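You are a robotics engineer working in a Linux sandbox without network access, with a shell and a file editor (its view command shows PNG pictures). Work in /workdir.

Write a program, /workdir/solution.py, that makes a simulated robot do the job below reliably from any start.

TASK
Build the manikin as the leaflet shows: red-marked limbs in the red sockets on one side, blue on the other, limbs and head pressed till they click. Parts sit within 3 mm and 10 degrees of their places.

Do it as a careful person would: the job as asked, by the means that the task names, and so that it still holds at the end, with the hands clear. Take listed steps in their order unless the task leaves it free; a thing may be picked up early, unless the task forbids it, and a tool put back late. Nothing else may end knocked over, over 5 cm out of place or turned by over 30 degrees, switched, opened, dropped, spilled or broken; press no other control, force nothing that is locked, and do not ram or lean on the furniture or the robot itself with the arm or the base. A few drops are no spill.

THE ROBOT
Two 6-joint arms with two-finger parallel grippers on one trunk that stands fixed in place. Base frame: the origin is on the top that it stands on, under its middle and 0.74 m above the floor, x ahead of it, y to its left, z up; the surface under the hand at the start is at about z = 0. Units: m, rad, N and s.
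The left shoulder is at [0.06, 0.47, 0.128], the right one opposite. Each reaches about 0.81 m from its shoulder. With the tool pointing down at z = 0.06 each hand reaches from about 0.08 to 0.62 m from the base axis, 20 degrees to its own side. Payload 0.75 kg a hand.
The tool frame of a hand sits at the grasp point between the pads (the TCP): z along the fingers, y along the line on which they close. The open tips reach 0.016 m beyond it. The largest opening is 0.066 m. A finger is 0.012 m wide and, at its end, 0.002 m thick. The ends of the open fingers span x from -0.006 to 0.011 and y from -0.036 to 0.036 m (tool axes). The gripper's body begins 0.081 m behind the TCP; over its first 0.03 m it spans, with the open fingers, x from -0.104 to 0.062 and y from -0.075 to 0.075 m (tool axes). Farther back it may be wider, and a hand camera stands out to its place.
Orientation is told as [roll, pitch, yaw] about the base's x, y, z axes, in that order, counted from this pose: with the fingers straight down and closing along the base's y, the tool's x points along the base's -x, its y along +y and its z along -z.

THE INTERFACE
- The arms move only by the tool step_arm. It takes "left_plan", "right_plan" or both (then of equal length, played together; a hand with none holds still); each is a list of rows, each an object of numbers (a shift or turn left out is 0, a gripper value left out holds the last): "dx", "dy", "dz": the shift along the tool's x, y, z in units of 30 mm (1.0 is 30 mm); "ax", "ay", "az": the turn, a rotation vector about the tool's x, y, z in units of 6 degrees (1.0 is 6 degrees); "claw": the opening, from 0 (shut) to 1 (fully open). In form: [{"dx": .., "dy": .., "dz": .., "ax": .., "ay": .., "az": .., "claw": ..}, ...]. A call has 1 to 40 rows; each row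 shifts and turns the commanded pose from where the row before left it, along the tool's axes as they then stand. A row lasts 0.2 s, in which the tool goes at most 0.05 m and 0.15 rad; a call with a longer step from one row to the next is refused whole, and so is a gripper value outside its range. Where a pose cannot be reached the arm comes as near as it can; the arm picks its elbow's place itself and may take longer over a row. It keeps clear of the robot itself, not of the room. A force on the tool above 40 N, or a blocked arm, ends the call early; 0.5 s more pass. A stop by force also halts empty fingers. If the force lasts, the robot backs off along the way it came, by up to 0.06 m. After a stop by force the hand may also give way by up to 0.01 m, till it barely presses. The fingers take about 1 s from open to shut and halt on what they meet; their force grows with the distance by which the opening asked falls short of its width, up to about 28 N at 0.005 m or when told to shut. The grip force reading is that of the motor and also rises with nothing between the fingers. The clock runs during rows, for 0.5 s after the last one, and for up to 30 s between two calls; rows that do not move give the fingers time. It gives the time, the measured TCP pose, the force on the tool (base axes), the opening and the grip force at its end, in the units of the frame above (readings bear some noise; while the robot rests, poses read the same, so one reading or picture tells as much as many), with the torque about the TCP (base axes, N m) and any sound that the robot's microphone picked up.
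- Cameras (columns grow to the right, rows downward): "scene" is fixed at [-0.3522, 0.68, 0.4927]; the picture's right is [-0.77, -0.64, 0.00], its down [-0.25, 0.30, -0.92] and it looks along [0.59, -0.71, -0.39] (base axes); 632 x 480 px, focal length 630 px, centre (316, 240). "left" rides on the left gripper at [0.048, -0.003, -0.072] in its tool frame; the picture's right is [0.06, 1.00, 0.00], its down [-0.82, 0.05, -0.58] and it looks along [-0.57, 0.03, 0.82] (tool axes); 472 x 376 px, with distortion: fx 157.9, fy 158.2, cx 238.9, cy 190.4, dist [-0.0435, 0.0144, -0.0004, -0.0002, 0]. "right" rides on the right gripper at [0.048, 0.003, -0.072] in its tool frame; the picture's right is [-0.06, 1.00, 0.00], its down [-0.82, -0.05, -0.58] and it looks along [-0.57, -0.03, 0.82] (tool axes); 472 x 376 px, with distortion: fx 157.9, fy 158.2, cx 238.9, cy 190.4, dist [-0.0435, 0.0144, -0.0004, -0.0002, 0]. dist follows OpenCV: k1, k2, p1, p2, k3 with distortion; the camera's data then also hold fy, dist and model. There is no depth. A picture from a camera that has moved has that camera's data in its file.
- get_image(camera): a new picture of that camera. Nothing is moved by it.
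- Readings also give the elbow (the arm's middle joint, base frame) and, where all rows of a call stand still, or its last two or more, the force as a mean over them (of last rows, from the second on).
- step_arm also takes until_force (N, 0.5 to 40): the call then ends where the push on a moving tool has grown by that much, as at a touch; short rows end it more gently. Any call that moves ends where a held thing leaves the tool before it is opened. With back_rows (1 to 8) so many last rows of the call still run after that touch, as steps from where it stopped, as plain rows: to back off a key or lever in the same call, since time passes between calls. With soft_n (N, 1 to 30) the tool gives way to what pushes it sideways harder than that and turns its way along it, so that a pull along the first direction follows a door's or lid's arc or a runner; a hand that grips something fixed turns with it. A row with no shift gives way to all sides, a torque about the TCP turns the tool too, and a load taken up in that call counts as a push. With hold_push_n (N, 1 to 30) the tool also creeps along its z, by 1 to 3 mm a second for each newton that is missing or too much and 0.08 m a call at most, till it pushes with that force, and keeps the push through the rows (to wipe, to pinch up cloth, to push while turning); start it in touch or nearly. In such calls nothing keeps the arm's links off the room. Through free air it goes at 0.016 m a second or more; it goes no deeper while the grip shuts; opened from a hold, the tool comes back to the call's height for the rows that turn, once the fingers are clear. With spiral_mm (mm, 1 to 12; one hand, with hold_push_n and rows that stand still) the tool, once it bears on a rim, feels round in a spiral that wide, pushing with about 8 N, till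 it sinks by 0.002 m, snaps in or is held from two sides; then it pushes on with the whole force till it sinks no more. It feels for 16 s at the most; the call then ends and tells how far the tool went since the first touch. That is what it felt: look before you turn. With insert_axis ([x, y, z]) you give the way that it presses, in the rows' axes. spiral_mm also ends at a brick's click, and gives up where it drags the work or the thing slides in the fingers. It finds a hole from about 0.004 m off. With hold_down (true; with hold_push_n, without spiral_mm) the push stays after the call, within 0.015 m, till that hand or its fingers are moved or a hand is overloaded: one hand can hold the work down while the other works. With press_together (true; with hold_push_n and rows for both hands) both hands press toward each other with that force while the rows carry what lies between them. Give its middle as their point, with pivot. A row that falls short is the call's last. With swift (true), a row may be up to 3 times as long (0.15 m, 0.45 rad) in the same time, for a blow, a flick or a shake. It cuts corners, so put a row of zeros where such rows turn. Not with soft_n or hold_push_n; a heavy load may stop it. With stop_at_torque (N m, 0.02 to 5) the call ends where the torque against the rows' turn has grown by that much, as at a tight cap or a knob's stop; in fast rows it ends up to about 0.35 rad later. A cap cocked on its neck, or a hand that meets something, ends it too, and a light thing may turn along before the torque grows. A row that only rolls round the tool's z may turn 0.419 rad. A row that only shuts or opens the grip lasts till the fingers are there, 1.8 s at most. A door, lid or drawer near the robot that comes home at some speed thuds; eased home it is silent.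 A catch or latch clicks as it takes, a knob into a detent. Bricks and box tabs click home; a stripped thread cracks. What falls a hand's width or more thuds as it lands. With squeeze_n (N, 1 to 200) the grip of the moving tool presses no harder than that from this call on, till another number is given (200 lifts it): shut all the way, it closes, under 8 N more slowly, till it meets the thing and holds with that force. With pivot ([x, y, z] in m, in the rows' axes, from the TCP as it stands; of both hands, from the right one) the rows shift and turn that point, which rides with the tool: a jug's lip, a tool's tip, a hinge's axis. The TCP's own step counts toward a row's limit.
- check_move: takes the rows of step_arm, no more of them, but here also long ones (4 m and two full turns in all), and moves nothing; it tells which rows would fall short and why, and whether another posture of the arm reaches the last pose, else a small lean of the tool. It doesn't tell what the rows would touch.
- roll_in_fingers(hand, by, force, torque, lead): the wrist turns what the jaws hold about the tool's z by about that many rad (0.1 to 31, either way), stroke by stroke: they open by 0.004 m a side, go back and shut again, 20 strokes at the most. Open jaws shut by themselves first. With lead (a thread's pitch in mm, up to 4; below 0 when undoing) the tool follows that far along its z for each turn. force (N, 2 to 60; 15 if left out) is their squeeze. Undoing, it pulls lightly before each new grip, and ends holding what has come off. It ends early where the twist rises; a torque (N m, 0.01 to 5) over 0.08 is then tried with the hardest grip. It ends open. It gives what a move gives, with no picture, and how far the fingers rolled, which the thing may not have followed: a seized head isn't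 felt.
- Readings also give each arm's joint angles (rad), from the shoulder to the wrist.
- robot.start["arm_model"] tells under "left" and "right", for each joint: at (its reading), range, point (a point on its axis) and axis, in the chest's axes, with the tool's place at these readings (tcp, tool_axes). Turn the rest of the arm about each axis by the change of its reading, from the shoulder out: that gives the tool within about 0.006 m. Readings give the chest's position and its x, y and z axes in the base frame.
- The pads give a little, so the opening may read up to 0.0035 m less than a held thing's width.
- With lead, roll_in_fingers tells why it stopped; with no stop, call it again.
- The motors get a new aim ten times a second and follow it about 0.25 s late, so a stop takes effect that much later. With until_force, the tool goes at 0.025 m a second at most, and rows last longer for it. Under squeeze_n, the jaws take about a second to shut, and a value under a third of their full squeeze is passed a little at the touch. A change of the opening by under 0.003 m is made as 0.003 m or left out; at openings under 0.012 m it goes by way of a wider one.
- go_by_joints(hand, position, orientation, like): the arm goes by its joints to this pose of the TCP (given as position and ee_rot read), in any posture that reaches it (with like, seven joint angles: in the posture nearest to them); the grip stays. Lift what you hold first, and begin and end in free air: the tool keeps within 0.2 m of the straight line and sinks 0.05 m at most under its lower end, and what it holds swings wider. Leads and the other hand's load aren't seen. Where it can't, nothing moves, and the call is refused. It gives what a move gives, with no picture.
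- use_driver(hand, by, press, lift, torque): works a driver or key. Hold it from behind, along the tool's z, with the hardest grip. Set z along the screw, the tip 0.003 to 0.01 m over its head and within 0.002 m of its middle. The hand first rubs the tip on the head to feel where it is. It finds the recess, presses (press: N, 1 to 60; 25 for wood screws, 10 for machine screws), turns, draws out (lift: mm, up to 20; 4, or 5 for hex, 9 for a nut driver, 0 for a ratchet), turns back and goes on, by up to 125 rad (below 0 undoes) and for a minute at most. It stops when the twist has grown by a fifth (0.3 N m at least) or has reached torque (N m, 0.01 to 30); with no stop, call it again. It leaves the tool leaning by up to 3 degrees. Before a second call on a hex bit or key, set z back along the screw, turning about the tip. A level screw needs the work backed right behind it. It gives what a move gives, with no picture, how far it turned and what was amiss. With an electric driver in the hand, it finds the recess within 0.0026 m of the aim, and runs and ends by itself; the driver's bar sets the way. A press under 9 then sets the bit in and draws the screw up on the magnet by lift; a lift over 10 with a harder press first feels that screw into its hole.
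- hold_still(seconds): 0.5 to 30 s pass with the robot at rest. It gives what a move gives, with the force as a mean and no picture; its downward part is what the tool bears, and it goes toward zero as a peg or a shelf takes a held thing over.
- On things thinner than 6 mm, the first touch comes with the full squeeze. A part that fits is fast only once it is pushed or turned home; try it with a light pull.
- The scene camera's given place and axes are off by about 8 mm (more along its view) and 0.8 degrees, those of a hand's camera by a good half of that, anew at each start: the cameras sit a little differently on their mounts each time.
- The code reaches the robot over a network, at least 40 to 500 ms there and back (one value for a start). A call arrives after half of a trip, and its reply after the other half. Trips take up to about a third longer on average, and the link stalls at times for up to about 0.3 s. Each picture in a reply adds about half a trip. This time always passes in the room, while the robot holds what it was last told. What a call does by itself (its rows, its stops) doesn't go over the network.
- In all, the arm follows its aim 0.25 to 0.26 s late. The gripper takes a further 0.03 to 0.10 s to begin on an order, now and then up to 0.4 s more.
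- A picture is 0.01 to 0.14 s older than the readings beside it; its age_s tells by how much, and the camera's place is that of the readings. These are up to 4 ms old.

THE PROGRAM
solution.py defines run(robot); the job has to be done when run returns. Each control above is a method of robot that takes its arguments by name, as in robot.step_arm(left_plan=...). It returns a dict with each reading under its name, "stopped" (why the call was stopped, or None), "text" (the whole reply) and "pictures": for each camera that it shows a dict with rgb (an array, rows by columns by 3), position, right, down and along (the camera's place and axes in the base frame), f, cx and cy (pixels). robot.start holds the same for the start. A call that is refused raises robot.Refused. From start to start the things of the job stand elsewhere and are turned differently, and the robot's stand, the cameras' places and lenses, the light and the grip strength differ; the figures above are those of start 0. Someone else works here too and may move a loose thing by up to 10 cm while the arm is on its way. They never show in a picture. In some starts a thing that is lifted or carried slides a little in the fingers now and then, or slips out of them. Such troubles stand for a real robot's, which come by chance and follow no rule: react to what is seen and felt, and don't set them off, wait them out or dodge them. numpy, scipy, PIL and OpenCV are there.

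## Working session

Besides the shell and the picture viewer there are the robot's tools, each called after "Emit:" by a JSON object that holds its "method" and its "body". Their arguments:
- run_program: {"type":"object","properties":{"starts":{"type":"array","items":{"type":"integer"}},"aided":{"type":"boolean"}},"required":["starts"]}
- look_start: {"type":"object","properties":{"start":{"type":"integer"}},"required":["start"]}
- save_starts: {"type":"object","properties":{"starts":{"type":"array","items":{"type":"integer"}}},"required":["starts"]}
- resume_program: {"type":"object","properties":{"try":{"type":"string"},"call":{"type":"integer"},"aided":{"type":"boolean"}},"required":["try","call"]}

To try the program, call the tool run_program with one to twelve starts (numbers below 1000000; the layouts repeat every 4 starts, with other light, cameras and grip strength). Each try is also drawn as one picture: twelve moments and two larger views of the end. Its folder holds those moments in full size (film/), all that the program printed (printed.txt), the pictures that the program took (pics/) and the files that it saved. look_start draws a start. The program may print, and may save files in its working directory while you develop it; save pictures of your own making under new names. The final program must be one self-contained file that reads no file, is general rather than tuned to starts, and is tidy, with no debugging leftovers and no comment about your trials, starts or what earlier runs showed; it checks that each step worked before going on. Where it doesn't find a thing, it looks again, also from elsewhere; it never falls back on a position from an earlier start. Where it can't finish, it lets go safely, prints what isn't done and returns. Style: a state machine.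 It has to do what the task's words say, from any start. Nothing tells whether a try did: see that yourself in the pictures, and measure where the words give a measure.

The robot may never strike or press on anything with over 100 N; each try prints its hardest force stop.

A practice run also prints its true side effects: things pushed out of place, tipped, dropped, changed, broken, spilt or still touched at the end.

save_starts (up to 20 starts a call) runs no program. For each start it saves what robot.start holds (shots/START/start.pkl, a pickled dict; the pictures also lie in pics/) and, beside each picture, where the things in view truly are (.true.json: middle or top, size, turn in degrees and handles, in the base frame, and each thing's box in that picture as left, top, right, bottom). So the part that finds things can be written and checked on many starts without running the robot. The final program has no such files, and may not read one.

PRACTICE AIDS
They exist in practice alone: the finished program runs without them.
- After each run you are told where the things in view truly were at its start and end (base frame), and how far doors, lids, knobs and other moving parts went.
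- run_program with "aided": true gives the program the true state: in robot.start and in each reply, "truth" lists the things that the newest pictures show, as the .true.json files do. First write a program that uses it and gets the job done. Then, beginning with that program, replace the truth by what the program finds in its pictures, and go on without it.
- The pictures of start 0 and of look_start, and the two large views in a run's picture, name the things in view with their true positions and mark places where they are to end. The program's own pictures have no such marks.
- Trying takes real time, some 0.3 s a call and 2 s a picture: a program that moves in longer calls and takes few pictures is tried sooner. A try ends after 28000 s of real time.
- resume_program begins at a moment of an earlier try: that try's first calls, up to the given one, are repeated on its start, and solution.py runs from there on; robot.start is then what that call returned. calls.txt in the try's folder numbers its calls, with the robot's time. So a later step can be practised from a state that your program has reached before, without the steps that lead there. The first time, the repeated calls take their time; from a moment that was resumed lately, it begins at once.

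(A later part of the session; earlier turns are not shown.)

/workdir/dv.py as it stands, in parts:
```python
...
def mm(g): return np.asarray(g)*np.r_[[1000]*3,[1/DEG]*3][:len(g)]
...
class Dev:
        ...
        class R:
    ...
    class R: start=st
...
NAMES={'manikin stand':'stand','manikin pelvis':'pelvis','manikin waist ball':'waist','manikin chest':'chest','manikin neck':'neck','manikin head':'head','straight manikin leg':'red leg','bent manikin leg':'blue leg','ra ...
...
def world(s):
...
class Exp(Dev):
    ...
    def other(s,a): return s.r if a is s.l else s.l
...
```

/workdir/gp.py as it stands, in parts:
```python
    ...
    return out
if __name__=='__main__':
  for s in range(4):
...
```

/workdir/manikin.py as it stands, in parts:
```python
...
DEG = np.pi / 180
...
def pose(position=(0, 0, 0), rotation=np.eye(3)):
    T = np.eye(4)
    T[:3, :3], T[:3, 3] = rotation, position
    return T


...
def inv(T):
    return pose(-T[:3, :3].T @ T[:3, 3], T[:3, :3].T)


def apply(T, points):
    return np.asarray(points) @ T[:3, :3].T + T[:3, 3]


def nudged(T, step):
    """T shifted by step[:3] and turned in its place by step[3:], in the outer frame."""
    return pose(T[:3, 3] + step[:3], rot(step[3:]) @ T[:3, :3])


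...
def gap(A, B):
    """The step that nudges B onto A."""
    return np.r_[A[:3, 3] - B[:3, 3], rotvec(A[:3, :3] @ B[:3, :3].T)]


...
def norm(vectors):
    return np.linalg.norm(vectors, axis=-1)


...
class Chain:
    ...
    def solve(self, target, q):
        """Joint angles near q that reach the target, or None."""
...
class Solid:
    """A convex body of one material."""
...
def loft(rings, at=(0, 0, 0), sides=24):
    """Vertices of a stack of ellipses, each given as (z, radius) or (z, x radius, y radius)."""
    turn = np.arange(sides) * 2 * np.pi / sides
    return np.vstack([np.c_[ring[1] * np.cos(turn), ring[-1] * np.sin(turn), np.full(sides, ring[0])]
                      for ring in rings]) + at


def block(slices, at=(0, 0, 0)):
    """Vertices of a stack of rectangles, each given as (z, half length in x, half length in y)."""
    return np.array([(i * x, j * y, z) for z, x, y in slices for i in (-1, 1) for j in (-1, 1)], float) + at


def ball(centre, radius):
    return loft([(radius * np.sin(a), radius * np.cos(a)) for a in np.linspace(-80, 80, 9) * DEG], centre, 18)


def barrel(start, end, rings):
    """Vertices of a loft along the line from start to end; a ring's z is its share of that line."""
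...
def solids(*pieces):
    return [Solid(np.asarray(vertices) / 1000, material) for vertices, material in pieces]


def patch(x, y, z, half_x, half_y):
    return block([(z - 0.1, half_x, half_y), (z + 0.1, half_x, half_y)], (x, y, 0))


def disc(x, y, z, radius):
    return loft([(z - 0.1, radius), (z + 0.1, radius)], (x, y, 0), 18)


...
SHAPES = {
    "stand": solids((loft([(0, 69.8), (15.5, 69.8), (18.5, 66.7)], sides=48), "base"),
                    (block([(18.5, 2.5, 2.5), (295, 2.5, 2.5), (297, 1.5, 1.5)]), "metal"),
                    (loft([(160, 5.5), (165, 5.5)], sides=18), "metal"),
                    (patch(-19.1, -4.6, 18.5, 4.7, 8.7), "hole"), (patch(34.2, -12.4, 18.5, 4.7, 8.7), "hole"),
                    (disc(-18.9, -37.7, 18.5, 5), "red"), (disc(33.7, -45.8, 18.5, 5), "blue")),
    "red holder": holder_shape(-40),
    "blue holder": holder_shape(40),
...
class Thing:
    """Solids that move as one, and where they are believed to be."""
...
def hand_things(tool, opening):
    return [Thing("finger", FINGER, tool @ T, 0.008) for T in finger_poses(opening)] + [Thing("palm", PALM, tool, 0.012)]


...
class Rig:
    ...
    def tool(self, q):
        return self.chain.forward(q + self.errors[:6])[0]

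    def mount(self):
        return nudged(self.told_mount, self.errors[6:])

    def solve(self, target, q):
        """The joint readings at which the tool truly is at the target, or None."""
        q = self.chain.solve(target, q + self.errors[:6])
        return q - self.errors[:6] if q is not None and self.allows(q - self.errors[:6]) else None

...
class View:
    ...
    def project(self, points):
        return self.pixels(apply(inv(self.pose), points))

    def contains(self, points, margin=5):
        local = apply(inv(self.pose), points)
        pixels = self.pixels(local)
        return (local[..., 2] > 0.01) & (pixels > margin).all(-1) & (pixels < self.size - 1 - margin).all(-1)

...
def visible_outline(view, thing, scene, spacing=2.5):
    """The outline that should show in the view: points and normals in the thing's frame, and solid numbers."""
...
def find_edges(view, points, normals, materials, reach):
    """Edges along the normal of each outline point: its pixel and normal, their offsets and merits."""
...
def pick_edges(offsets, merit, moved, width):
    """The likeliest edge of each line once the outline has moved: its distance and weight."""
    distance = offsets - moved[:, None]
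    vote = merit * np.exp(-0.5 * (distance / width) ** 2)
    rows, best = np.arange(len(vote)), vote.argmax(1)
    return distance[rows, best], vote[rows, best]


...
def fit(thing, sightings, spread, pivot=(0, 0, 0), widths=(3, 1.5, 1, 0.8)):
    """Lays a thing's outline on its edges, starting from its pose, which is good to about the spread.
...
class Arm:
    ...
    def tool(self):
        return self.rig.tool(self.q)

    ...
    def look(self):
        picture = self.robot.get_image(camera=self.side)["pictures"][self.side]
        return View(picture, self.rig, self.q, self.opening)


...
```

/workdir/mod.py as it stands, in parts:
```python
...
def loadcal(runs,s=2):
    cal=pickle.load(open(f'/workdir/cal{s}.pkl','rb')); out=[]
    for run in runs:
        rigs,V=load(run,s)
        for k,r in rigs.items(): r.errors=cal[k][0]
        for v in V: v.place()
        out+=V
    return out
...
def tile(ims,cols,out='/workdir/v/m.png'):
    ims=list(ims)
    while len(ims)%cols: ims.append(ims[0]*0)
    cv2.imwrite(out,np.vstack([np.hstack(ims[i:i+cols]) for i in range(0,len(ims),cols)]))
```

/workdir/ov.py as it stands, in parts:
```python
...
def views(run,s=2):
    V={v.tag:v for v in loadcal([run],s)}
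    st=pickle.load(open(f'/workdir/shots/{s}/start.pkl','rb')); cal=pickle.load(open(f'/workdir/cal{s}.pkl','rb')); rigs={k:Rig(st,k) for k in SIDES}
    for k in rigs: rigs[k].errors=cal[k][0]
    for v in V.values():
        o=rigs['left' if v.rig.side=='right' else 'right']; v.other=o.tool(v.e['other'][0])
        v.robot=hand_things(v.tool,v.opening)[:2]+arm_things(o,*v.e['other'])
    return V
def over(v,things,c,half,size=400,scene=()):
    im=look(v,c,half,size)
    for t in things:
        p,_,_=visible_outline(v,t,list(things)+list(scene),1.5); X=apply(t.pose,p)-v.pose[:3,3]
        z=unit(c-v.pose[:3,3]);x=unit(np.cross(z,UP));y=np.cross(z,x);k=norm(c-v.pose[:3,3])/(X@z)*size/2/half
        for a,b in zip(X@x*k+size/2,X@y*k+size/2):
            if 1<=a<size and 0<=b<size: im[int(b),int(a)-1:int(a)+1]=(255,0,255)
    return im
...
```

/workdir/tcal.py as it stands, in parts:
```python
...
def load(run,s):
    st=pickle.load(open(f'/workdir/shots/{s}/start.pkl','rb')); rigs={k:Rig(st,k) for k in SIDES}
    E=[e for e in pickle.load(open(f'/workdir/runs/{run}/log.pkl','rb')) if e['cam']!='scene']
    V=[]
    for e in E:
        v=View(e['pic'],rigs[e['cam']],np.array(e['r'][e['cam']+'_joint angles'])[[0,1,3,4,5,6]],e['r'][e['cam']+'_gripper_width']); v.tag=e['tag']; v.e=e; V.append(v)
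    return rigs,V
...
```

View /workdir/runs/010_start2/film.png

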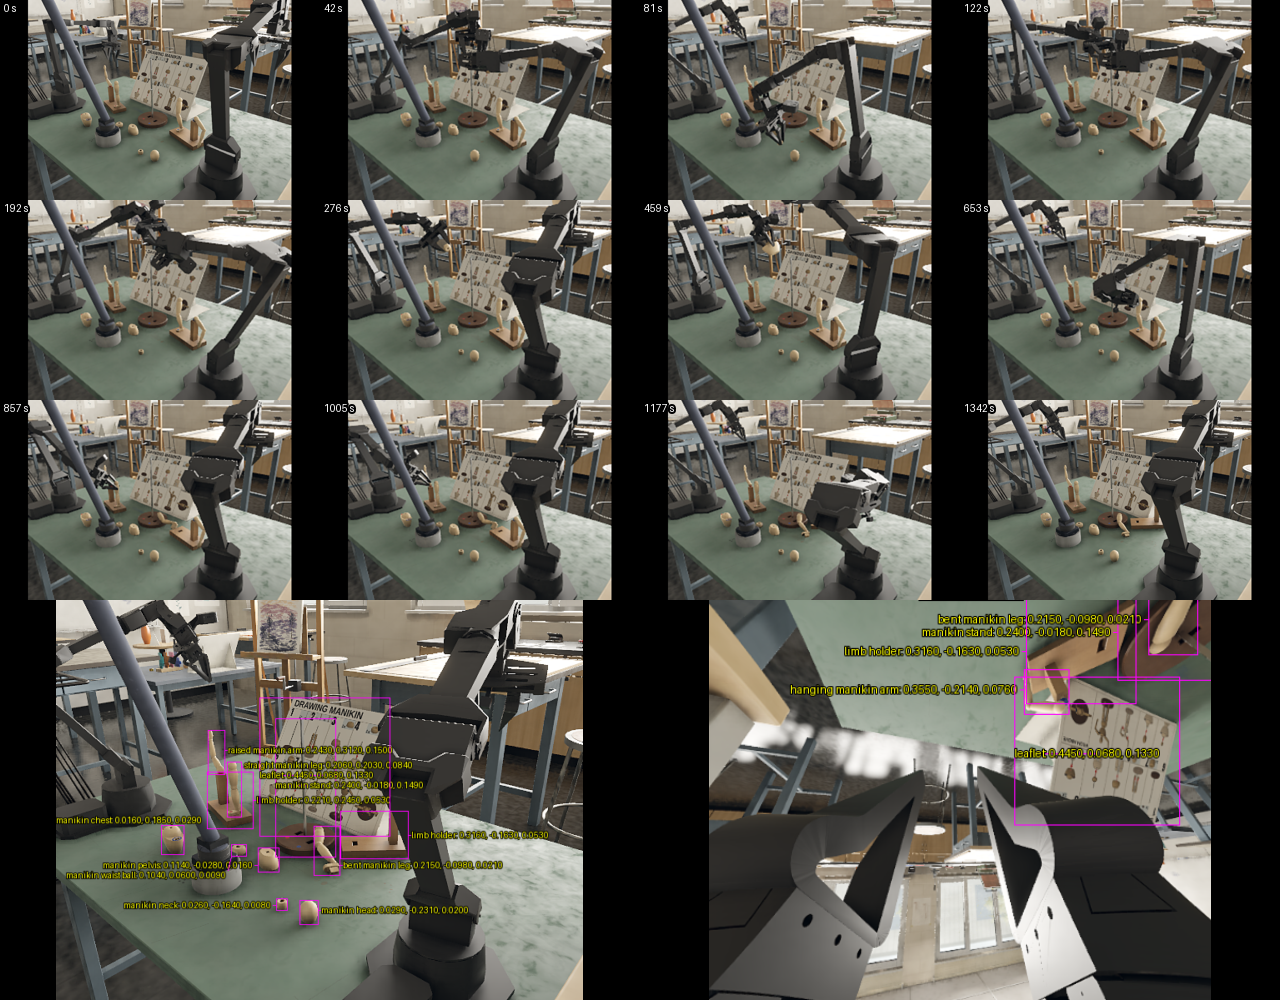

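```bash
cd /workdir && export OMP_NUM_THREADS=1 && python - <<'E'
from dv import *
L=pickle.load(open('runs/010_start2/log.pkl','rb')); last={}
for e in L:
    for t in e['truth'] or []:
        n=NAMES.get(t['name']) or t['name']+('L' if t['centre'][1]>0 else 'R')
        if e['tag'].startswith(n): continue
        k=(t['centre'],t['yaw'],t.get('tilt'))
        if n not in last or norm(np.subtract(last[n][0],k[0]))>.0015: 
            if n in last: print(e['tag'],e['r']['time'],n,last[n],'->',k)
            last[n]=k
print([e['tag'] for e in L if e['tag'].startswith('blue')])
E
grep -n -A12 'shut r t 1024' runs/010_start2/out.txt | cut -c1-200; grep -B4 'left the tool' runs/010_start2/out.txt | cut -c1-200
```

```text
waist0 258.4 head ([0.032, -0.23, 0.02], -91.0, 0) -> ([0.029, -0.231, 0.02], -90.0, 0)
chest0 371.6 waist ([0.105, 0.062, 0.009], -103.0, 0) -> ([0.104, 0.06, 0.009], -103.0, 0)
blue leg0 675.9 pelvis ([0.111, -0.026, 0.016], -107.0, 0) -> ([0.114, -0.028, 0.016], -107.0, 0)
red leg0 874.1 blue leg ([0.232, -0.179, 0.084], -103.0, 3) -> ([0.241, -0.103, 0.032], 169.0, 92)
blue arm0 1037.6 blue leg ([0.241, -0.103, 0.032], 169.0, 92) -> ([0.252, -0.105, 0.021], -96.0, 71)
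blue arm0 1037.6 limb holderR ([0.218, -0.235, 0.053], -103.0, 0) -> ([0.33, -0.081, 0.255], -134.0, 34)
blue arm3 1075.4 limb holderR ([0.33, -0.081, 0.255], -134.0, 34) -> ([0.252, -0.06, 0.232], -125.0, 48)
blue arm5 1087.0 limb holderR ([0.252, -0.06, 0.232], -125.0, 48) -> ([0.252, -0.061, 0.23], -125.0, 48)
blue arm6 1108.1 blue leg ([0.252, -0.105, 0.021], -96.0, 71) -> ([0.215, -0.098, 0.021], -115.0, 71)
blue arm6 1108.1 limb holderR ([0.252, -0.061, 0.23], -125.0, 48) -> ([0.316, -0.163, 0.053], -46.0, 0)
blue arm6 1108.1 leafletL ([0.443, 0.067, 0.133], -92.0, 0) -> ([0.445, 0.068, 0.133], -92.0, 0)
red arm0 1205.8 blue arm ([0.197, -0.297, 0.07], -103.0, 2) -> ([0.355, -0.214, 0.076], -46.0, 5)
['blue leg0', 'blue leg1', 'blue leg2', 'blue leg3', 'blue leg4', 'blue leg5', 'blue leg6', 'blue leg7', 'blue leg8', 'blue leg9', 'blue legown', 'blue arm0', 'blue arm1', 'blue arm2', 'blue arm3', 'blue arm4', 'blue arm5', 'blue arm6', 'blue arm7', 'blue arm8', 'blue arm9', 'blue armown']
246:shut r t 1024.1 at [ 196.4059 -325.586    95.0165] [-0.8418  0.607   0.1434  0.2439  0.0761 -0.0304] F [2.9 1.8 1.7] w 0.0136 30.8 
247-go r t 1027.0 at [ 197.9735 -326.9698  133.9481] [ 1.5676 -1.3838 -1.0684 -0.5579 -0.2461 -0.0406] F [ 1.  -0.1 -7.5] w 0.0122 30.9 
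248-travel2 r t 1032.1 at [ 266.3472 -126.5113  329.9294] [ 0.7004 -1.9224 -1.9411 -0.0994  0.319  -0.5033] F [-0.6 -8.1 -6.8] w 0.0122 30.9 
249-travel1 l t 1036.8 at [292.6474 -59.4614 356.9156] [ 1.1363  1.1491 -0.2665 -0.0665 -0.3598  0.0406] F [-6.2  9.3 -3.9] w 0.0426 0.0 
250-view [-0.9118 -0.3584 -0.2005]
251-travel2 l t 1041.8 at [315.4612 -59.9674 341.7788] [ 0.3144 -0.5434  0.3368  0.1799 -0.1452  0.3804] F [-8.1  7.4 -1.3] w 0.0426 0.1 
252-view [-0.7636  0.0602 -0.6428]
253-travel4 l t 1057.0 at [253.0044 -70.578  354.2133] [ 3.6584 -0.7083  5.4252 -0.2412 -0.0177  0.1379] F [0.5 1.2 1.9] w 0.0426 0.1 
254-view [-0.0088 -0.9959  0.0902]
255-park2 l t 1065.1 at [297.2293 400.7816 336.8587] [-2.8248  0.8342 -3.1699 -0.1583 -0.2085 -0.0388] F [ 0.1 -1.8 -2.3] w 0.0426 0.1 
256-travel1 r t 1069.2 at [231.1908 -97.7744 333.5507] [-0.9655  1.1611  0.879  -0.2696 -0.3059  0.5777] F [0.3 1.3 3.2] w 0.0122 31.3 
257-travel1 l t 1074.5 at [226.7299 -48.0005 382.5303] [ 2.7795  0.0089  3.5571 -0.1701 -0.0306  0.281 ] F [-1.7 11.7 -8.3] w 0.0426 0.0 
258-view [-0.4868 -0.8465 -0.2154]
view [-0.1485 -0.7185 -0.6794]
travel2 l t 1086.2 at [193.5577 -55.0793 363.846 ] [ 0.1354 -0.3085  1.3583 -0.0797 -0.1756  0.3431] F [ 2.8 14.8 -5.7] w 0.0426 0.0 
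view [ 0.411  -0.8283 -0.3808]
park2 l t 1097.2 at [299.6566 399.9993 340.5954] [-0.3975  0.0519  0.5668  0.1357 -0.0234  0.0358] F [ 3.3 -3.7  3.7] w 0.0426 0.1 
travel1 r t 1102.7 at [228.192  -98.31   286.4994] [ 30.3134 -33.262  -57.9504  -2.2421  22.6221  -8.5717] F [1.1 0.7 0.1] w 0.0 21.2 stopped in row 19 (right hand): the held thing left the tool; the 
```

```bash
cd /workdir && export OMP_NUM_THREADS=1
python - <<'E'
from ov import *
V=views('010_start2'); ims=[]
def im(t,c,h,n=260):
    v=V[t]; T=v.other@v.e['H']; return look(v,apply(T,c),h,n,up=T[:3,2])
for n,c,h,L in(('neck',(0,0,.007),.02,range(3)),('waist',(0,0,.009),.025,range(3)),('head',(0,0,.02),.028,range(6)),('pelvis',(0,0,.016),.04,range(6)),('chest',(0,0,.028),.05,range(6))):
    ims+=[im(f'{n}{i}',c,h) for i in L]
tile(ims,6)
E
```

```text
(no output)
```

View /workdir/v/m.png

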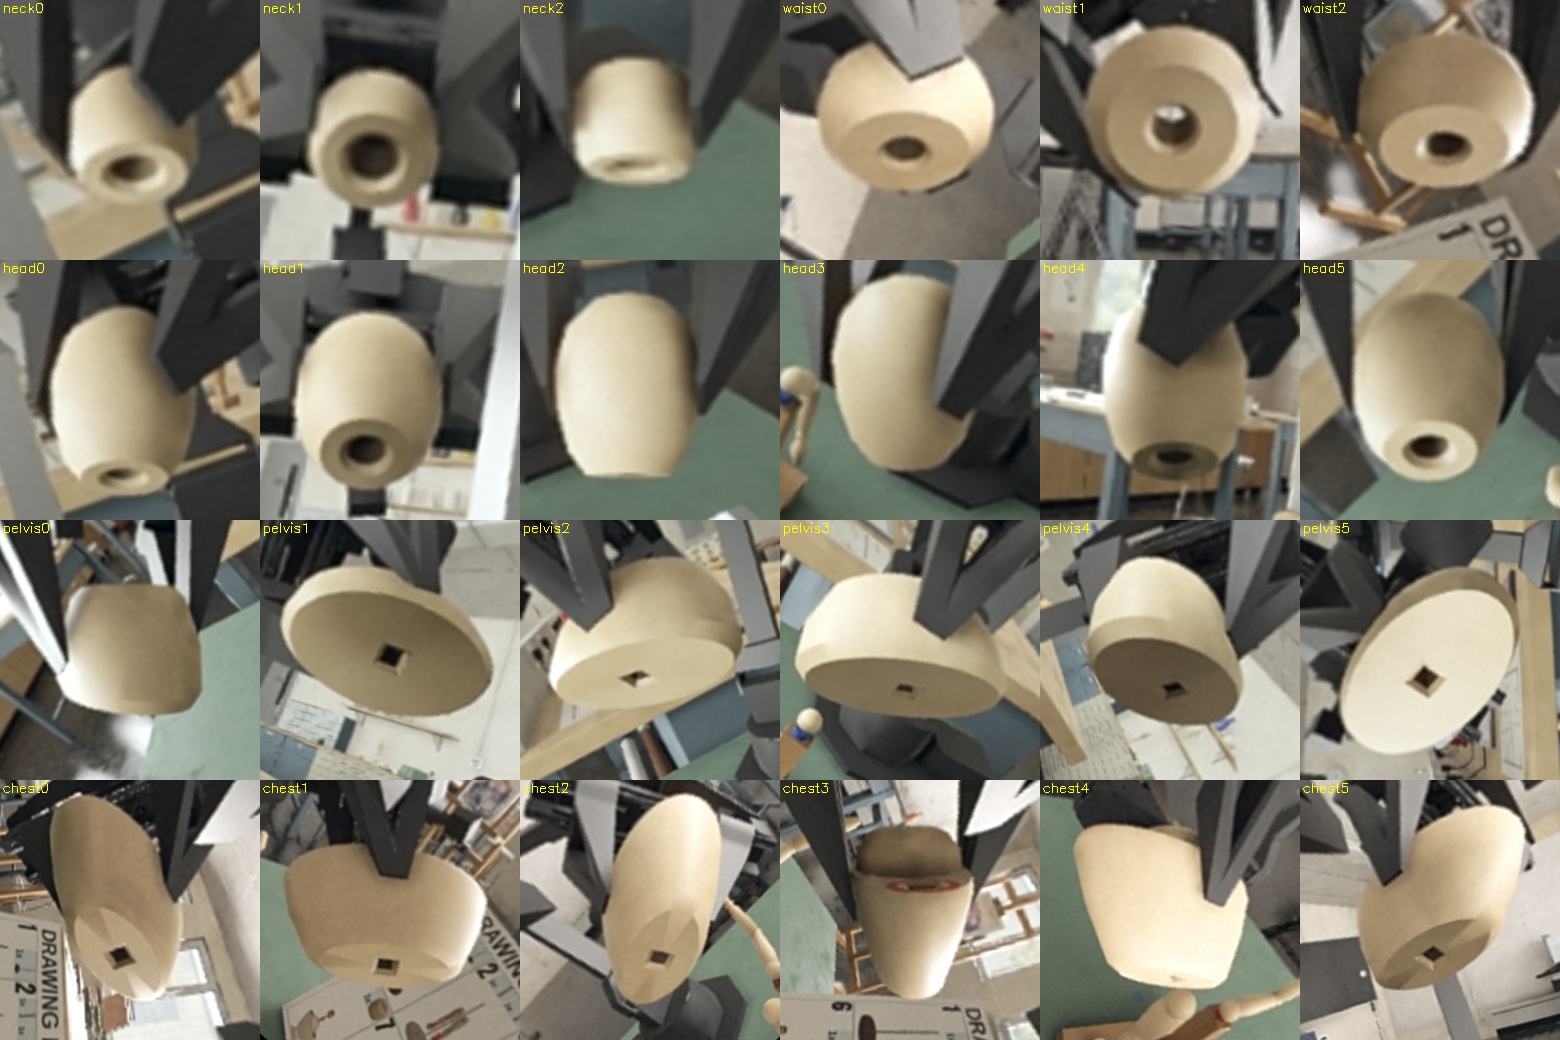

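```bash
cd /workdir && export OMP_NUM_THREADS=1 && python - <<'E'
from ov import *
V=views('010_start2')
def im(t,c,h,n=260):
    v=V[t]; T=v.other@v.e['H']; return look(v,apply(T,c),h,n,up=T[:3,2])
ims=[im(f'red leg{i}',(0,0,.06),.085) for i in(0,1,2,3,4,8)]+[im(f'red leg{i}',(0,0,0),.028) for i in(0,1,2,3,4,8)]+[im(f'red arm{i}',(-.03,0,.04),.075) for i in(0,1,2,3,7,10)]+[im(f'red arm{i}',(0,0,0),.025) for i in(0,1,2,3,7,10)]
tile(ims,6)
E
```

```text
(no output)
```

View /workdir/v/m.png

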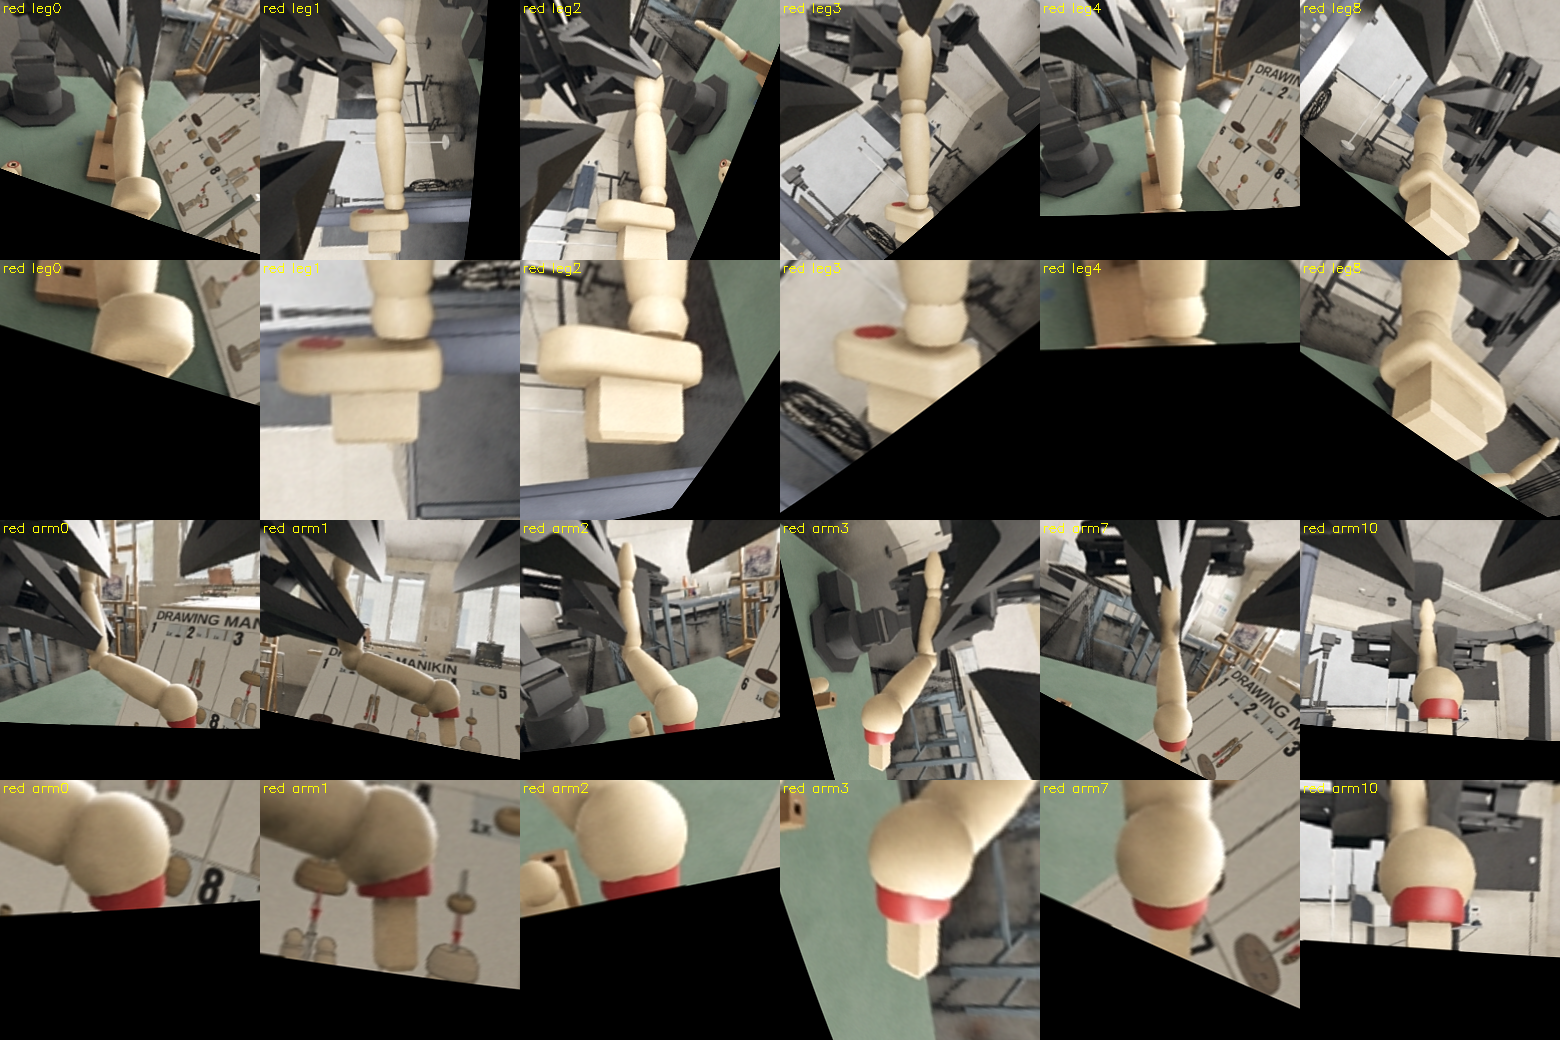

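```bash
cd /workdir && export OMP_NUM_THREADS=1 && cat > shp.py <<'E'
# dev: parametric shapes (mm) for fitting
from manikin import *
def foot(p):
    w,back,front,h,tr,br=p['foot']; out=[]
    for z,inset in((0,1.2),(1.2,0),(h-1.2,0),(h,1.2)):
        for sx in(-1,1):
            for a in np.linspace(0,np.pi/2,4):
                out+=[(sx*(w-tr+(tr-inset)*np.cos(a)),-front+tr-(tr-inset)*np.sin(a),z),(sx*(w-br+(br-inset)*np.cos(a)),back-br+(br-inset)*np.sin(a),z)]
    return np.array(out)
def rings(r,ts): return list(zip(ts,r))
def peg(x,y,d): return block([(0,x,y),(1-d,x,y),(-d,x-1,y-1)])
def leg(p,key,col):
    a,k,h=np.reshape(p[key],(3,3)); rb=p['legballs']
    return [(foot(p),'wood'),(peg(*p['lpeg']),'wood'),(ball(a,rb[0]),'wood'),(ball(k,rb[1]),'wood'),(ball(h,rb[2]),'wood'),
      (barrel(a,k,rings(p['shin'],(.06,.35,.68,.92))),'wood'),(barrel(k,h,rings(p['thigh'],(.08,.35,.68,.88))),'wood'),
      (disc(0,p['fdot'][0],p['foot'][3]+.1,p['fdot'][1]),col)]
def arm(p,key,col):
    s,e,w,t=np.reshape(p[key],(4,3)); rb=p['armballs']; hd=p['hand']; g=p['apeg']
    return [(loft([(0,p['cuff'][0]),(p['cuff'][1],p['cuff'][0])],sides=18),col),(peg(g[0],g[1],g[2]),'wood'),(ball(s,rb[0]),'wood'),(ball(e,rb[1]),'wood'),(ball(w,rb[2]),'wood'),
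      (barrel(s,e,rings(p['upper'],(.15,.38,.65,.93))),'wood'),(barrel(e,w,rings(p['fore'],(.07,.3,.62,.94))),'wood'),
      (barrel(w,t,[(.1,hd[0],hd[1]),(.45,hd[2],hd[3]),(1,hd[4],hd[5])]),'wood')]
def shapes(p):
    S={}
    S['red leg']=leg(p,'sleg','red');S['blue leg']=leg(p,'bleg','blue');S['red arm']=arm(p,'rarm','red');S['blue arm']=arm(p,'harm','blue')
    b=p['base'];r=p['rod'];s=p['sock'];d=p['dots'];c=p['collar']
    S['stand']=[(loft([(0,b[0]),(b[1],b[0]),(b[2],b[3])],sides=48),'base'),(block([(c[1],r[0],r[0]),(r[1],r[0],r[0]),(297,r[2],r[2])]),'metal'),(loft([(c[0],c[2]),(c[1],c[2])],sides=18),'metal'),(loft([(b[2],r[3]),(c[0],r[3])],sides=12),'metal'),
      (patch(s[0],s[1],b[2],s[4],s[5]),'hole'),(patch(s[2],s[3],b[2],s[4],s[5]),'hole'),(disc(d[0],d[1],b[2],d[4]),'red'),(disc(d[2],d[3],b[2],d[4]),'blue')]
    q=p['pelvis'];z=p['pelvisz'];S['pelvis']=[(loft([(zz,q[2*i],q[2*i+1]) for i,zz in enumerate((0,*z))]),'wood'),(patch(0,0,z[-1],p['sq'][0],p['sq'][0]),'hole')]
    q=p['waist'];S['waist']=[(loft(list(zip((0,q[3]*.25,q[3]*.5,q[3]*.75,q[3]),(q[0],q[1],q[2],q[1],q[0])))),'wood'),(disc(0,0,q[3],p['rd'][0]),'hole')]
    q=p['neck'];S['neck']=[(loft(list(zip((0,2,q[4]-2,q[4]),q))),'wood'),(disc(0,0,q[4],p['rd'][0]),'hole')]
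    q=p['head'];S['head']=[(loft(list(zip((0,5,13,22,30,36,q[7]),q))),'wood')]
    q=p['chest'];z,top=p['chestz'];dm=p['dome'];k=p['csock']
    S['chest']=[(loft([(zz,q[2*i],q[2*i+1]) for i,zz in enumerate((0,z*.35,z*.7,z))]),'wood'),(loft([(zz,dm[2*i],dm[2*i+1]) for i,zz in enumerate((z,z+7,top-3,top))]),'wood'),
       (patch(0,0,top,p['sq'][0],p['sq'][0]),'hole'),(patch(-k[0],0,z+.3,k[1],k[2]),'hole'),(patch(k[0],0,z+.3,k[1],k[2]),'hole'),(disc(-k[0],0,z,k[3]),'red'),(disc(k[0],0,z,k[3]),'blue')]
    h=p['holder']
    for n,sg in(('red holder',-1),('blue holder',1)): S[n]=[(block([(0,75,35),(h[0],75,35)]),'holder'),(block([(h[0],h[1],h[2]),(h[4],h[1],h[2])],(sg*h[3],0,0)),'holder')]
    return {n:[(v/1000,m) for v,m in s] for n,s in S.items()}
P0=dict(foot=[8.3,13.5,21,9,5.5,3.5],lpeg=[5,9,12],fdot=[-12,4.5],legballs=[6.5,8.5,11],shin=[5.6,8.2,10.2,8.6],thigh=[8.4,10.6,12.7,10.8],sleg=[0,5,14.5,0,3,70,0,2,129],bleg=[0,5,14.5,-5,-6,73,-17,12,129],
 armballs=[9.7,6.5,4.9],cuff=[6.8,5.5],apeg=[4,4,15],upper=[7.2,8.3,7.4,5.9],fore=[6.1,7.3,6.4,4.6],hand=[4,4,7,7,3.1,3.4],rarm=[-2,0,9.9,-50,0,29.3,-61.2,0,75.8,-59.2,0,102.5],harm=[8.2,-1,9.8,52.8,1,-17.1,48.8,-10.5,-63.5,45.9,-17.7,-89],
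 base=[70,17,20,67],rod=[2.6,295,1.5,3.5],sock=[-19.1,-4.6,34.2,-12.4,5,9],dots=[-18.9,-37.7,33.7,-45.8,5],collar=[154,159,5.5],pelvis=[29,18,32.8,20.4,30.8,19.2,23.9,14.9],pelvisz=[6,19,32],sq=[3],rd=[4],waist=[12.5,16.5,17.3,18],neck=[8.5,10,10,8.5,15],
 head=[10,13.4,15.8,16.5,14.8,10.5,3,40],chest=[24.5,12,33.5,17,40.2,20.2,43.3,21.7],chestz=[42.5,58],dome=[21,20,20,19,16,15,11,11],csock=[33,3.5,4,9],holder=[20,9,12,40,105])
E
cat > fitshape.py <<'E'
from ov import *
import shp,os,copy,scipy.sparse as sp
W0=world(2); names=[n for n in W0 if n in SHAPES]
pose0={n:W0[n].pose for n in names}; V=[]
for v in loadcal(['007_start2','004_start2']):
    if not v.tag.startswith(('g','own','c0')): v.robot=hand_things(v.tool,v.opening)[:2]; v.inst=[(n,n,pose()) for n in names]; V.append(v)
for t,v in views('010_start2').items():
    n=t.rstrip('0123456789'); own=n.endswith('own'); n=n[:-3] if own else n
    if n=='blue arm' and (own or int(t[8:])>4): continue
    v.inst=[(n+'@',n,v.tool if own else v.other)]; pose0.setdefault(n+'@',v.e['H']); V.append(v)
for t,v in views('009_start2').items():
    v.inst=[(n,n,pose()) for n in names if n!='blue leg']; v.tag='9'+t; V.append(v)
    if t=='shut': pose0['blue leg@9']=nudged(inv(v.tool)@W0['blue leg'].pose,np.zeros(6))
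    if t not in('pre','open','shut'): v.inst.append(('blue leg@9','blue leg',v.tool if v.rig.side=='right' else v.other))
P=copy.deepcopy(shp.P0); poses=copy.deepcopy(pose0)
def solids_now(): return {n:[Solid(v,m) for v,m in s] for n,s in shp.shapes(P).items()}
if os.path.exists('shape2.pkl') and 'fresh' not in sys.argv:
    P1,poses,corr=pickle.load(open('shape2.pkl','rb')); P.update({k:v for k,v in P1.items() if k in P and len(v)==len(P[k])})
    for v in V: v.pose=corr.get(v.tag,v.pose)
else:
    S=solids_now()
    for i in poses:
        if '@' in i:
            n=i.split('@')[0]; t=Thing(n,S[n],poses[i]); sg=[(v,c,[]) for v in V for j,_,c in v.inst if j==i]
            for k in range(2): t.pose,s,c=fit(t,sg,np.r_[[.002]*3,[4*DEG]*3],apply(inv(t.pose),(0,0,0)))
            print(i,mm(gap(t.pose,poses[i])),s); poses[i]=t.pose
for i in poses:
    if '@' in i: pose0[i]=poses[i]
keys=[(k,i) for k in P for i in range(len(P[k]))]; insts=list(poses)
def step(width,free):
    S=solids_now(); base=shp.shapes(P); dV={}
    for j,(k,i) in enumerate(keys):
        Q=copy.deepcopy(P);Q[k][i]+=.01; S2=shp.shapes(Q)
        for n in names:
            for si,((a,_),(b,_)) in enumerate(zip(base[n],S2[n])):
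                if np.abs(a-b).max()>1e-9: dV.setdefault((n,si),[]).append((j,(b-a)/.01))
    nk=len(keys); N=nk+6*len(insts)+6*len(V); Js=[];R=[];W=[];who=[]
    for vi,v in enumerate(V):
        TH=[Thing(n,S[n],c@poses[i]) for i,n,c in v.inst]
        for (i,n,car),t in zip(v.inst,TH):
            c=apply(t.pose,t.solids[-1].middle)
            if norm(c-v.pose[:3,3])>.3 or not v.contains(c,-100): continue
            p,nr,idx=visible_outline(v,t,TH)
            if len(p)<8: continue
            X=apply(t.pose,p); mats=np.array([s.material for s in t.solids])[idx]
            px,ac,off,mer=find_edges(v,X,nr@t.pose[:3,:3].T,mats,int(3*width+1)); d,w=pick_edges(off,mer,np.zeros(len(p)),width)
            G=np.stack([((v.project(X+1e-6*e)-px)*ac).sum(1)*1e6 for e in np.eye(3)],1); Gl=G@t.pose[:3,:3]
            Jm=np.zeros((len(p),N))
            for si in set(idx):
                m=idx==si; s=t.solids[si]; a,b=s.vertices[s.edges[:,0]],s.vertices[s.edges[:,1]]
                u=np.clip((((p[m][:,None]-a)*(b-a)).sum(2))/((b-a)**2).sum(1),0,1); e=norm(a+u[...,None]*(b-a)-p[m][:,None]).argmin(1); u=u[np.arange(m.sum()),e][:,None]
                for j,dv in dV.get((n,si),[]): Jm[m,j]=((dv[s.edges[e,0]]*(1-u)+dv[s.edges[e,1]]*u)*Gl[m]).sum(1)
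            o=nk+6*insts.index(i); Jm[:,o:o+3]=G@car[:3,:3];Jm[:,o+3:o+6]=np.cross(X-t.pose[:3,3],G)@car[:3,:3]
            o=nk+6*len(insts)+6*vi; Jm[:,o:o+3]=-G;Jm[:,o+3:o+6]=-np.cross(X-v.pose[:3,3],G)
            Js.append(sp.csr_matrix(Jm));R.append(d);W.append(w);who+=[i]*len(d)
    Jm=sp.vstack(Js);R=np.concatenate(R);W=np.concatenate(W);who=np.array(who)
    def ps(n): return [.003]*3+[4*DEG]*3 if '@' in n else [.002]*3+[2*DEG]*3 if 'arm' in n or 'leg' in n else [.002,.002,.0002]+[.05*DEG]*2+[2*DEG]
    sig=np.r_[[2 if free else .01]*nk,np.concatenate([ps(n) for n in insts]),np.concatenate([[.001 if '@' in v.inst[0][0] else .0006]*3+[.12*DEG]*3 for v in V])]
    cur=np.r_[[(P[k][i]-shp.P0[k][i])*free for k,i in keys],np.concatenate([gap(poses[n],pose0[n]) for n in insts]),np.concatenate([gap(v.pose,v.tool@v.rig.mount()) for v in V])]
    H=(Jm.T@sp.diags(W/.7**2)@Jm).toarray()+np.diag(sig**-2.); x=np.linalg.solve(H,Jm.T@(W*R)/.7**2-cur/sig**2)
    for j,(k,i) in enumerate(keys): P[k][i]+=x[j]
    for ni,n in enumerate(insts): poses[n]=nudged(poses[n],x[nk+6*ni:nk+6*ni+6])
    for vi,v in enumerate(V): v.pose=nudged(v.pose,x[nk+6*len(insts)+6*vi:][:6])
    return ' '.join('%s %.2f/%.2f'%(n,W[who==n].mean(),np.sqrt((W*R*R)[who==n].sum()/W[who==n].sum())) for n in insts)
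if __name__=='__main__':
    for a in sys.argv[1].split(','): o=step(abs(float(a)),float(a)>0)
    print(o)
    pickle.dump((P,poses,{v.tag:v.pose for v in V}),open('shape2.pkl','wb'))
    for k in P: print(k,np.round(P[k],1).tolist(),end='; ')
    for n in('red leg','blue leg','red arm','blue arm'): print('\n',n,mm(gap(inv(poses[n.split()[0]+' holder'])@poses[n],pose())),end='')
    print('\nviews',mm(np.sqrt((np.array([gap(v.pose,v.tool@v.rig.mount()) for v in V])**2).mean(0))),'stand',mm(gap(poses['stand'],pose())))
E
time python fitshape.py -2,2,1.5,1,1,.8,.8,.7 fresh
```

```text
Traceback (most recent call last):
  File "/workdir/fitshape.py", line 10, in <module>
    v.inst=[(n+'@',n,v.tool if own else v.other)]; pose0.setdefault(n+'@',v.e['H']); V.append(v)
                                                                          ~~~^^^^^
KeyError: 'H'

real	0m1.552s
user	0m0.944s
sys	0m0.548s
```

```bash
cd /workdir && export OMP_NUM_THREADS=1 && sed -i "s/pose0.setdefault(n+'@',v.e\['H'\])/pose0.setdefault(n+'@',v.e.get('H'))/" fitshape.py && time python fitshape.py -2,2,1.5,1,1,.8,.8,.7 fresh
```

```text
neck@ [ 2.37 -2.22 -2.76 -0.03  1.15 -0.26] 0.21578644431796676
head@ [ 1.47 -4.9  -3.79  2.63  0.26  1.09] 0.19764701251336522
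waist@ [ 1.34 -0.77 -1.94 -8.56  0.58  1.99] 0.2570178357834829
chest@ [-0.63 -1.5  -1.8   1.09 -0.38  1.98] 0.23112990854393536
pelvis@ [ 0.59 -2.92 -4.33 -3.37  1.93 -1.77] 0.21156279253240384
blue leg@ [ 0.77  3.41 -2.4  -1.77 -0.61  2.37] 0.2101502798869268
red leg@ [ 0.93 -0.95 -2.86  2.03  1.06  0.4 ] 0.22624779760073638
blue arm@ [ 6.06 -0.38  6.51 -3.8   7.21  0.62] 0.06259048411032697
red arm@ [-0.34 -0.35 -1.51  0.49  0.56 -1.13] 0.2728014856866287
blue leg@9 [ 0.64  2.63 -0.79 -5.79 -1.22  3.41] 0.33125227080840797
stand 0.32/0.35 pelvis 0.64/0.25 waist 0.70/0.25 neck 0.62/0.29 head 0.61/0.26 chest 0.43/0.38 red holder 0.37/0.24 blue holder 0.33/0.23 red leg 0.35/0.44 red arm 0.37/0.45 blue leg 0.38/0.39 blue arm 0.41/0.39 neck@ 0.40/0.35 head@ 0.26/0.44 waist@ 0.38/0.36 chest@ 0.33/0.41 pelvis@ 0.32/0.36 blue leg@ 0.33/0.47 red leg@ 0.36/0.39 blue arm@ 0.05/0.57 red arm@ 0.38/0.42 blue leg@9 0.37/0.41
foot [8.5, 14.0, 20.0, 8.7, 6.8, 5.6]; lpeg [5.1, 9.0, 12.1]; fdot [-11.1, 4.4]; legballs [6.6, 8.5, 10.8]; shin [6.0, 8.5, 10.1, 8.6]; thigh [8.6, 10.9, 12.7, 10.7]; sleg [0.0, 5.9, 14.6, 0.2, 2.9, 71.5, 0.6, 3.6, 128.1]; bleg [-0.1, 6.2, 15.3, -4.3, -6.5, 74.4, -15.7, 12.6, 128.5]; armballs [9.5, 6.4, 4.9]; cuff [6.9, 4.9]; apeg [3.3, 3.9, 14.5]; upper [7.1, 8.1, 7.3, 5.9]; fore [5.9, 7.3, 6.4, 4.4]; hand [4.1, 4.0, 6.9, 6.9, 3.1, 3.3]; rarm [-2.0, -0.7, 9.9, -50.4, -0.4, 31.0, -61.0, -0.1, 76.8, -58.7, -0.5, 103.7]; harm [8.5, -1.7, 9.7, 52.9, 1.0, -16.9, 49.0, -10.3, -63.6, 46.4, -17.2, -89.0]; base [69.9, 15.2, 17.9, 67.0]; rod [2.5, 294.4, 1.0, 3.1]; sock [-19.4, -4.4, 34.1, -12.7, 4.8, 8.8]; dots [-18.8, -37.8, 33.7, -46.0, 5.0]; collar [152.9, 158.8, 5.7]; pelvis [28.9, 18.4, 32.2, 20.2, 31.1, 19.4, 23.8, 14.9]; pelvisz [3.9, 16.9, 30.8]; sq [2.3]; rd [3.2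]; waist [13.3, 16.6, 17.3, 16.8]; neck [8.4, 9.8, 10.1, 9.1, 13.8]; head [9.9, 13.3, 15.8, 16.5, 14.9, 10.8, 3.1, 39.7]; chest [25.0, 12.2, 33.8, 17.2, 40.1, 20.6, 43.4, 21.6]; chestz [41.8, 56.9]; dome [21.1, 20.8, 20.9, 19.7, 17.9, 16.8, 8.6, 9.8]; csock [33.1, 2.8, 3.7, 9.8]; holder [18.8, 8.8, 11.9, 40.0, 103.4]; 
 red leg [44.87  0.09 18.75 -0.35 -0.16  0.42]
 blue leg [-45.09   0.12  19.19  -0.11  -2.79   0.07]
 red arm [-40.35   1.19 103.64  -0.27  -1.3    0.53]
 blue arm [ 40.37   0.58 103.9   -0.6    1.21  -1.33]
views [0.63 0.54 0.82 0.05 0.05 0.06] stand [239.39 -16.34   0.81  -0.17   0.24 -96.43]
real	0m38.620s
user	0m37.277s
sys	0m1.113s
```

```bash
cd /workdir && export OMP_NUM_THREADS=1 && sed -i "s/else \[.002,.002,.0002\]+/else [.002,.002,.0015]+/" fitshape.py && sed -i "s/    print('\\\\nviews'/    print('\\\\nz',{n:round(poses[n][2,3]*1000,1) for n in names})\n    print('\\\\nviews'/" fitshape.py && time python fitshape.py 1,1,.8,.8,.7,.7 && python - <<'E'
from fitshape import *
S=solids_now(); D={v.tag:v for v in V}
def o(tag,i,c,h):
    v=D[tag]; TH={j:Thing(n,S[n],car@poses[j]) for j,n,car in v.inst}
    return over(v,[TH[i]],apply(TH[i].pose,np.array(c)/1000),h/1000,320,[t for j,t in TH.items() if j!=i])
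tile([o('red leg1','red leg@',(0,0,60),85),o('red leg2','red leg@',(0,0,0),28),o('red arm3','red arm@',(0,0,0),28),o('9peg1','blue leg@9',(0,0,60),85),o('9peg0','stand',(0,0,20),60),
 o('9peg0','stand',(0,0,155),25),o('9peg1','stand',(0,0,20),50),o('chest3','chest@',(0,0,30),42),o('chestl2','chest',(0,0,30),50),o('head2','head@',(0,0,20),28),
 o('slegl4','red leg',(0,0,110),35),o('tipl0','stand',(0,0,290),20),o('pelvis0','pelvis@',(0,0,16),30),o('neck2','neck@',(0,0,8),18),o('baser0','stand',(0,0,20),50)],5)
E
```

```text
stand 0.32/0.34 pelvis 0.64/0.25 waist 0.71/0.24 neck 0.62/0.29 head 0.62/0.24 chest 0.44/0.37 red holder 0.37/0.23 blue holder 0.33/0.23 red leg 0.36/0.42 red arm 0.37/0.44 blue leg 0.37/0.38 blue arm 0.41/0.38 neck@ 0.39/0.33 head@ 0.26/0.40 waist@ 0.38/0.36 chest@ 0.33/0.41 pelvis@ 0.36/0.35 blue leg@ 0.34/0.44 red leg@ 0.36/0.37 blue arm@ 0.06/0.51 red arm@ 0.39/0.40 blue leg@9 0.37/0.40
foot [8.5, 14.0, 20.0, 8.7, 6.8, 5.6]; lpeg [5.1, 9.0, 12.1]; fdot [-11.1, 4.4]; legballs [6.6, 8.5, 10.9]; shin [6.0, 8.5, 10.1, 8.5]; thigh [8.6, 10.9, 12.7, 10.8]; sleg [0.0, 5.9, 14.6, 0.4, 2.9, 72.1, 0.7, 3.5, 127.9]; bleg [-0.1, 6.2, 15.3, -4.3, -6.4, 74.5, -15.7, 12.9, 128.4]; armballs [9.5, 6.4, 5.0]; cuff [6.9, 4.8]; apeg [3.3, 3.9, 14.5]; upper [7.1, 8.1, 7.3, 5.9]; fore [5.9, 7.3, 6.4, 4.6]; hand [3.9, 4.2, 6.9, 7.0, 3.1, 3.3]; rarm [-2.0, -0.8, 9.8, -50.3, -0.3, 30.8, -60.9, 0.1, 76.7, -58.6, -0.4, 103.5]; harm [8.5, -1.7, 9.6, 52.7, 1.1, -17.0, 48.9, -10.1, -63.5, 46.2, -17.3, -88.8]; base [69.9, 14.9, 17.7, 66.9]; rod [2.5, 294.4, 1.0, 3.2]; sock [-19.4, -4.5, 34.1, -12.6, 4.8, 8.8]; dots [-18.8, -37.7, 33.8, -45.9, 5.0]; collar [152.6, 158.5, 5.7]; pelvis [28.1, 18.0, 32.3, 20.2, 31.0, 19.4, 23.8, 14.8]; pelvisz [4.5, 17.6, 31.4]; sq [2.3]; rd [3.2];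 waist [13.4, 16.6, 17.3, 16.5]; neck [8.6, 9.9, 10.1, 9.1, 13.6]; head [10.3, 13.4, 15.8, 16.4, 14.8, 10.3, 2.4, 39.9]; chest [25.3, 12.6, 33.8, 17.2, 40.1, 20.6, 43.4, 21.5]; chestz [41.3, 56.2]; dome [20.8, 20.7, 21.0, 19.6, 18.1, 16.7, 9.1, 9.8]; csock [33.1, 2.8, 3.7, 9.9]; holder [18.6, 8.8, 11.9, 39.9, 103.1]; 
 red leg [44.87  0.12 18.42 -0.45 -0.3   0.51]
 blue leg [-45.09   0.12  19.03  -0.02  -2.79   0.03]
 red arm [-40.33   1.22 103.21  -0.33  -1.28   0.68]
 blue arm [ 40.33   0.57 103.7   -0.51   1.07  -1.45]
z {'stand': np.float64(1.4), 'pelvis': np.float64(-0.5), 'waist': np.float64(1.0), 'neck': np.float64(0.8), 'head': np.float64(1.3), 'chest': np.float64(2.0), 'red holder': np.float64(1.7), 'blue holder': np.float64(1.0), 'red leg': np.float64(20.1), 'red arm': np.float64(104.9), 'blue leg': np.float64(20.0), 'blue arm': np.float64(104.7)}

views [0.64 0.5  0.81 0.04 0.05 0.05] stand [239.29 -16.34   1.45  -0.14   0.25 -96.51]
real	0m26.576s
user	0m25.486s
sys	0m1.050s
Traceback (most recent call last):
  File "<stdin>", line 6, in <module>
  File "/workdir/mod.py", line 29, in tile
    cv2.imwrite(out,np.vstack([np.hstack(ims[i:i+cols]) for i in range(0,len(ims),cols)]))
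                               ~~~~~~~~~^^^^^^^^^^^^^^^
ValueError: all the input array dimensions except for the concatenation axis must match exactly, but along dimension 0, the array at index 0 has size 320 and the array at index 3 has size 319
```

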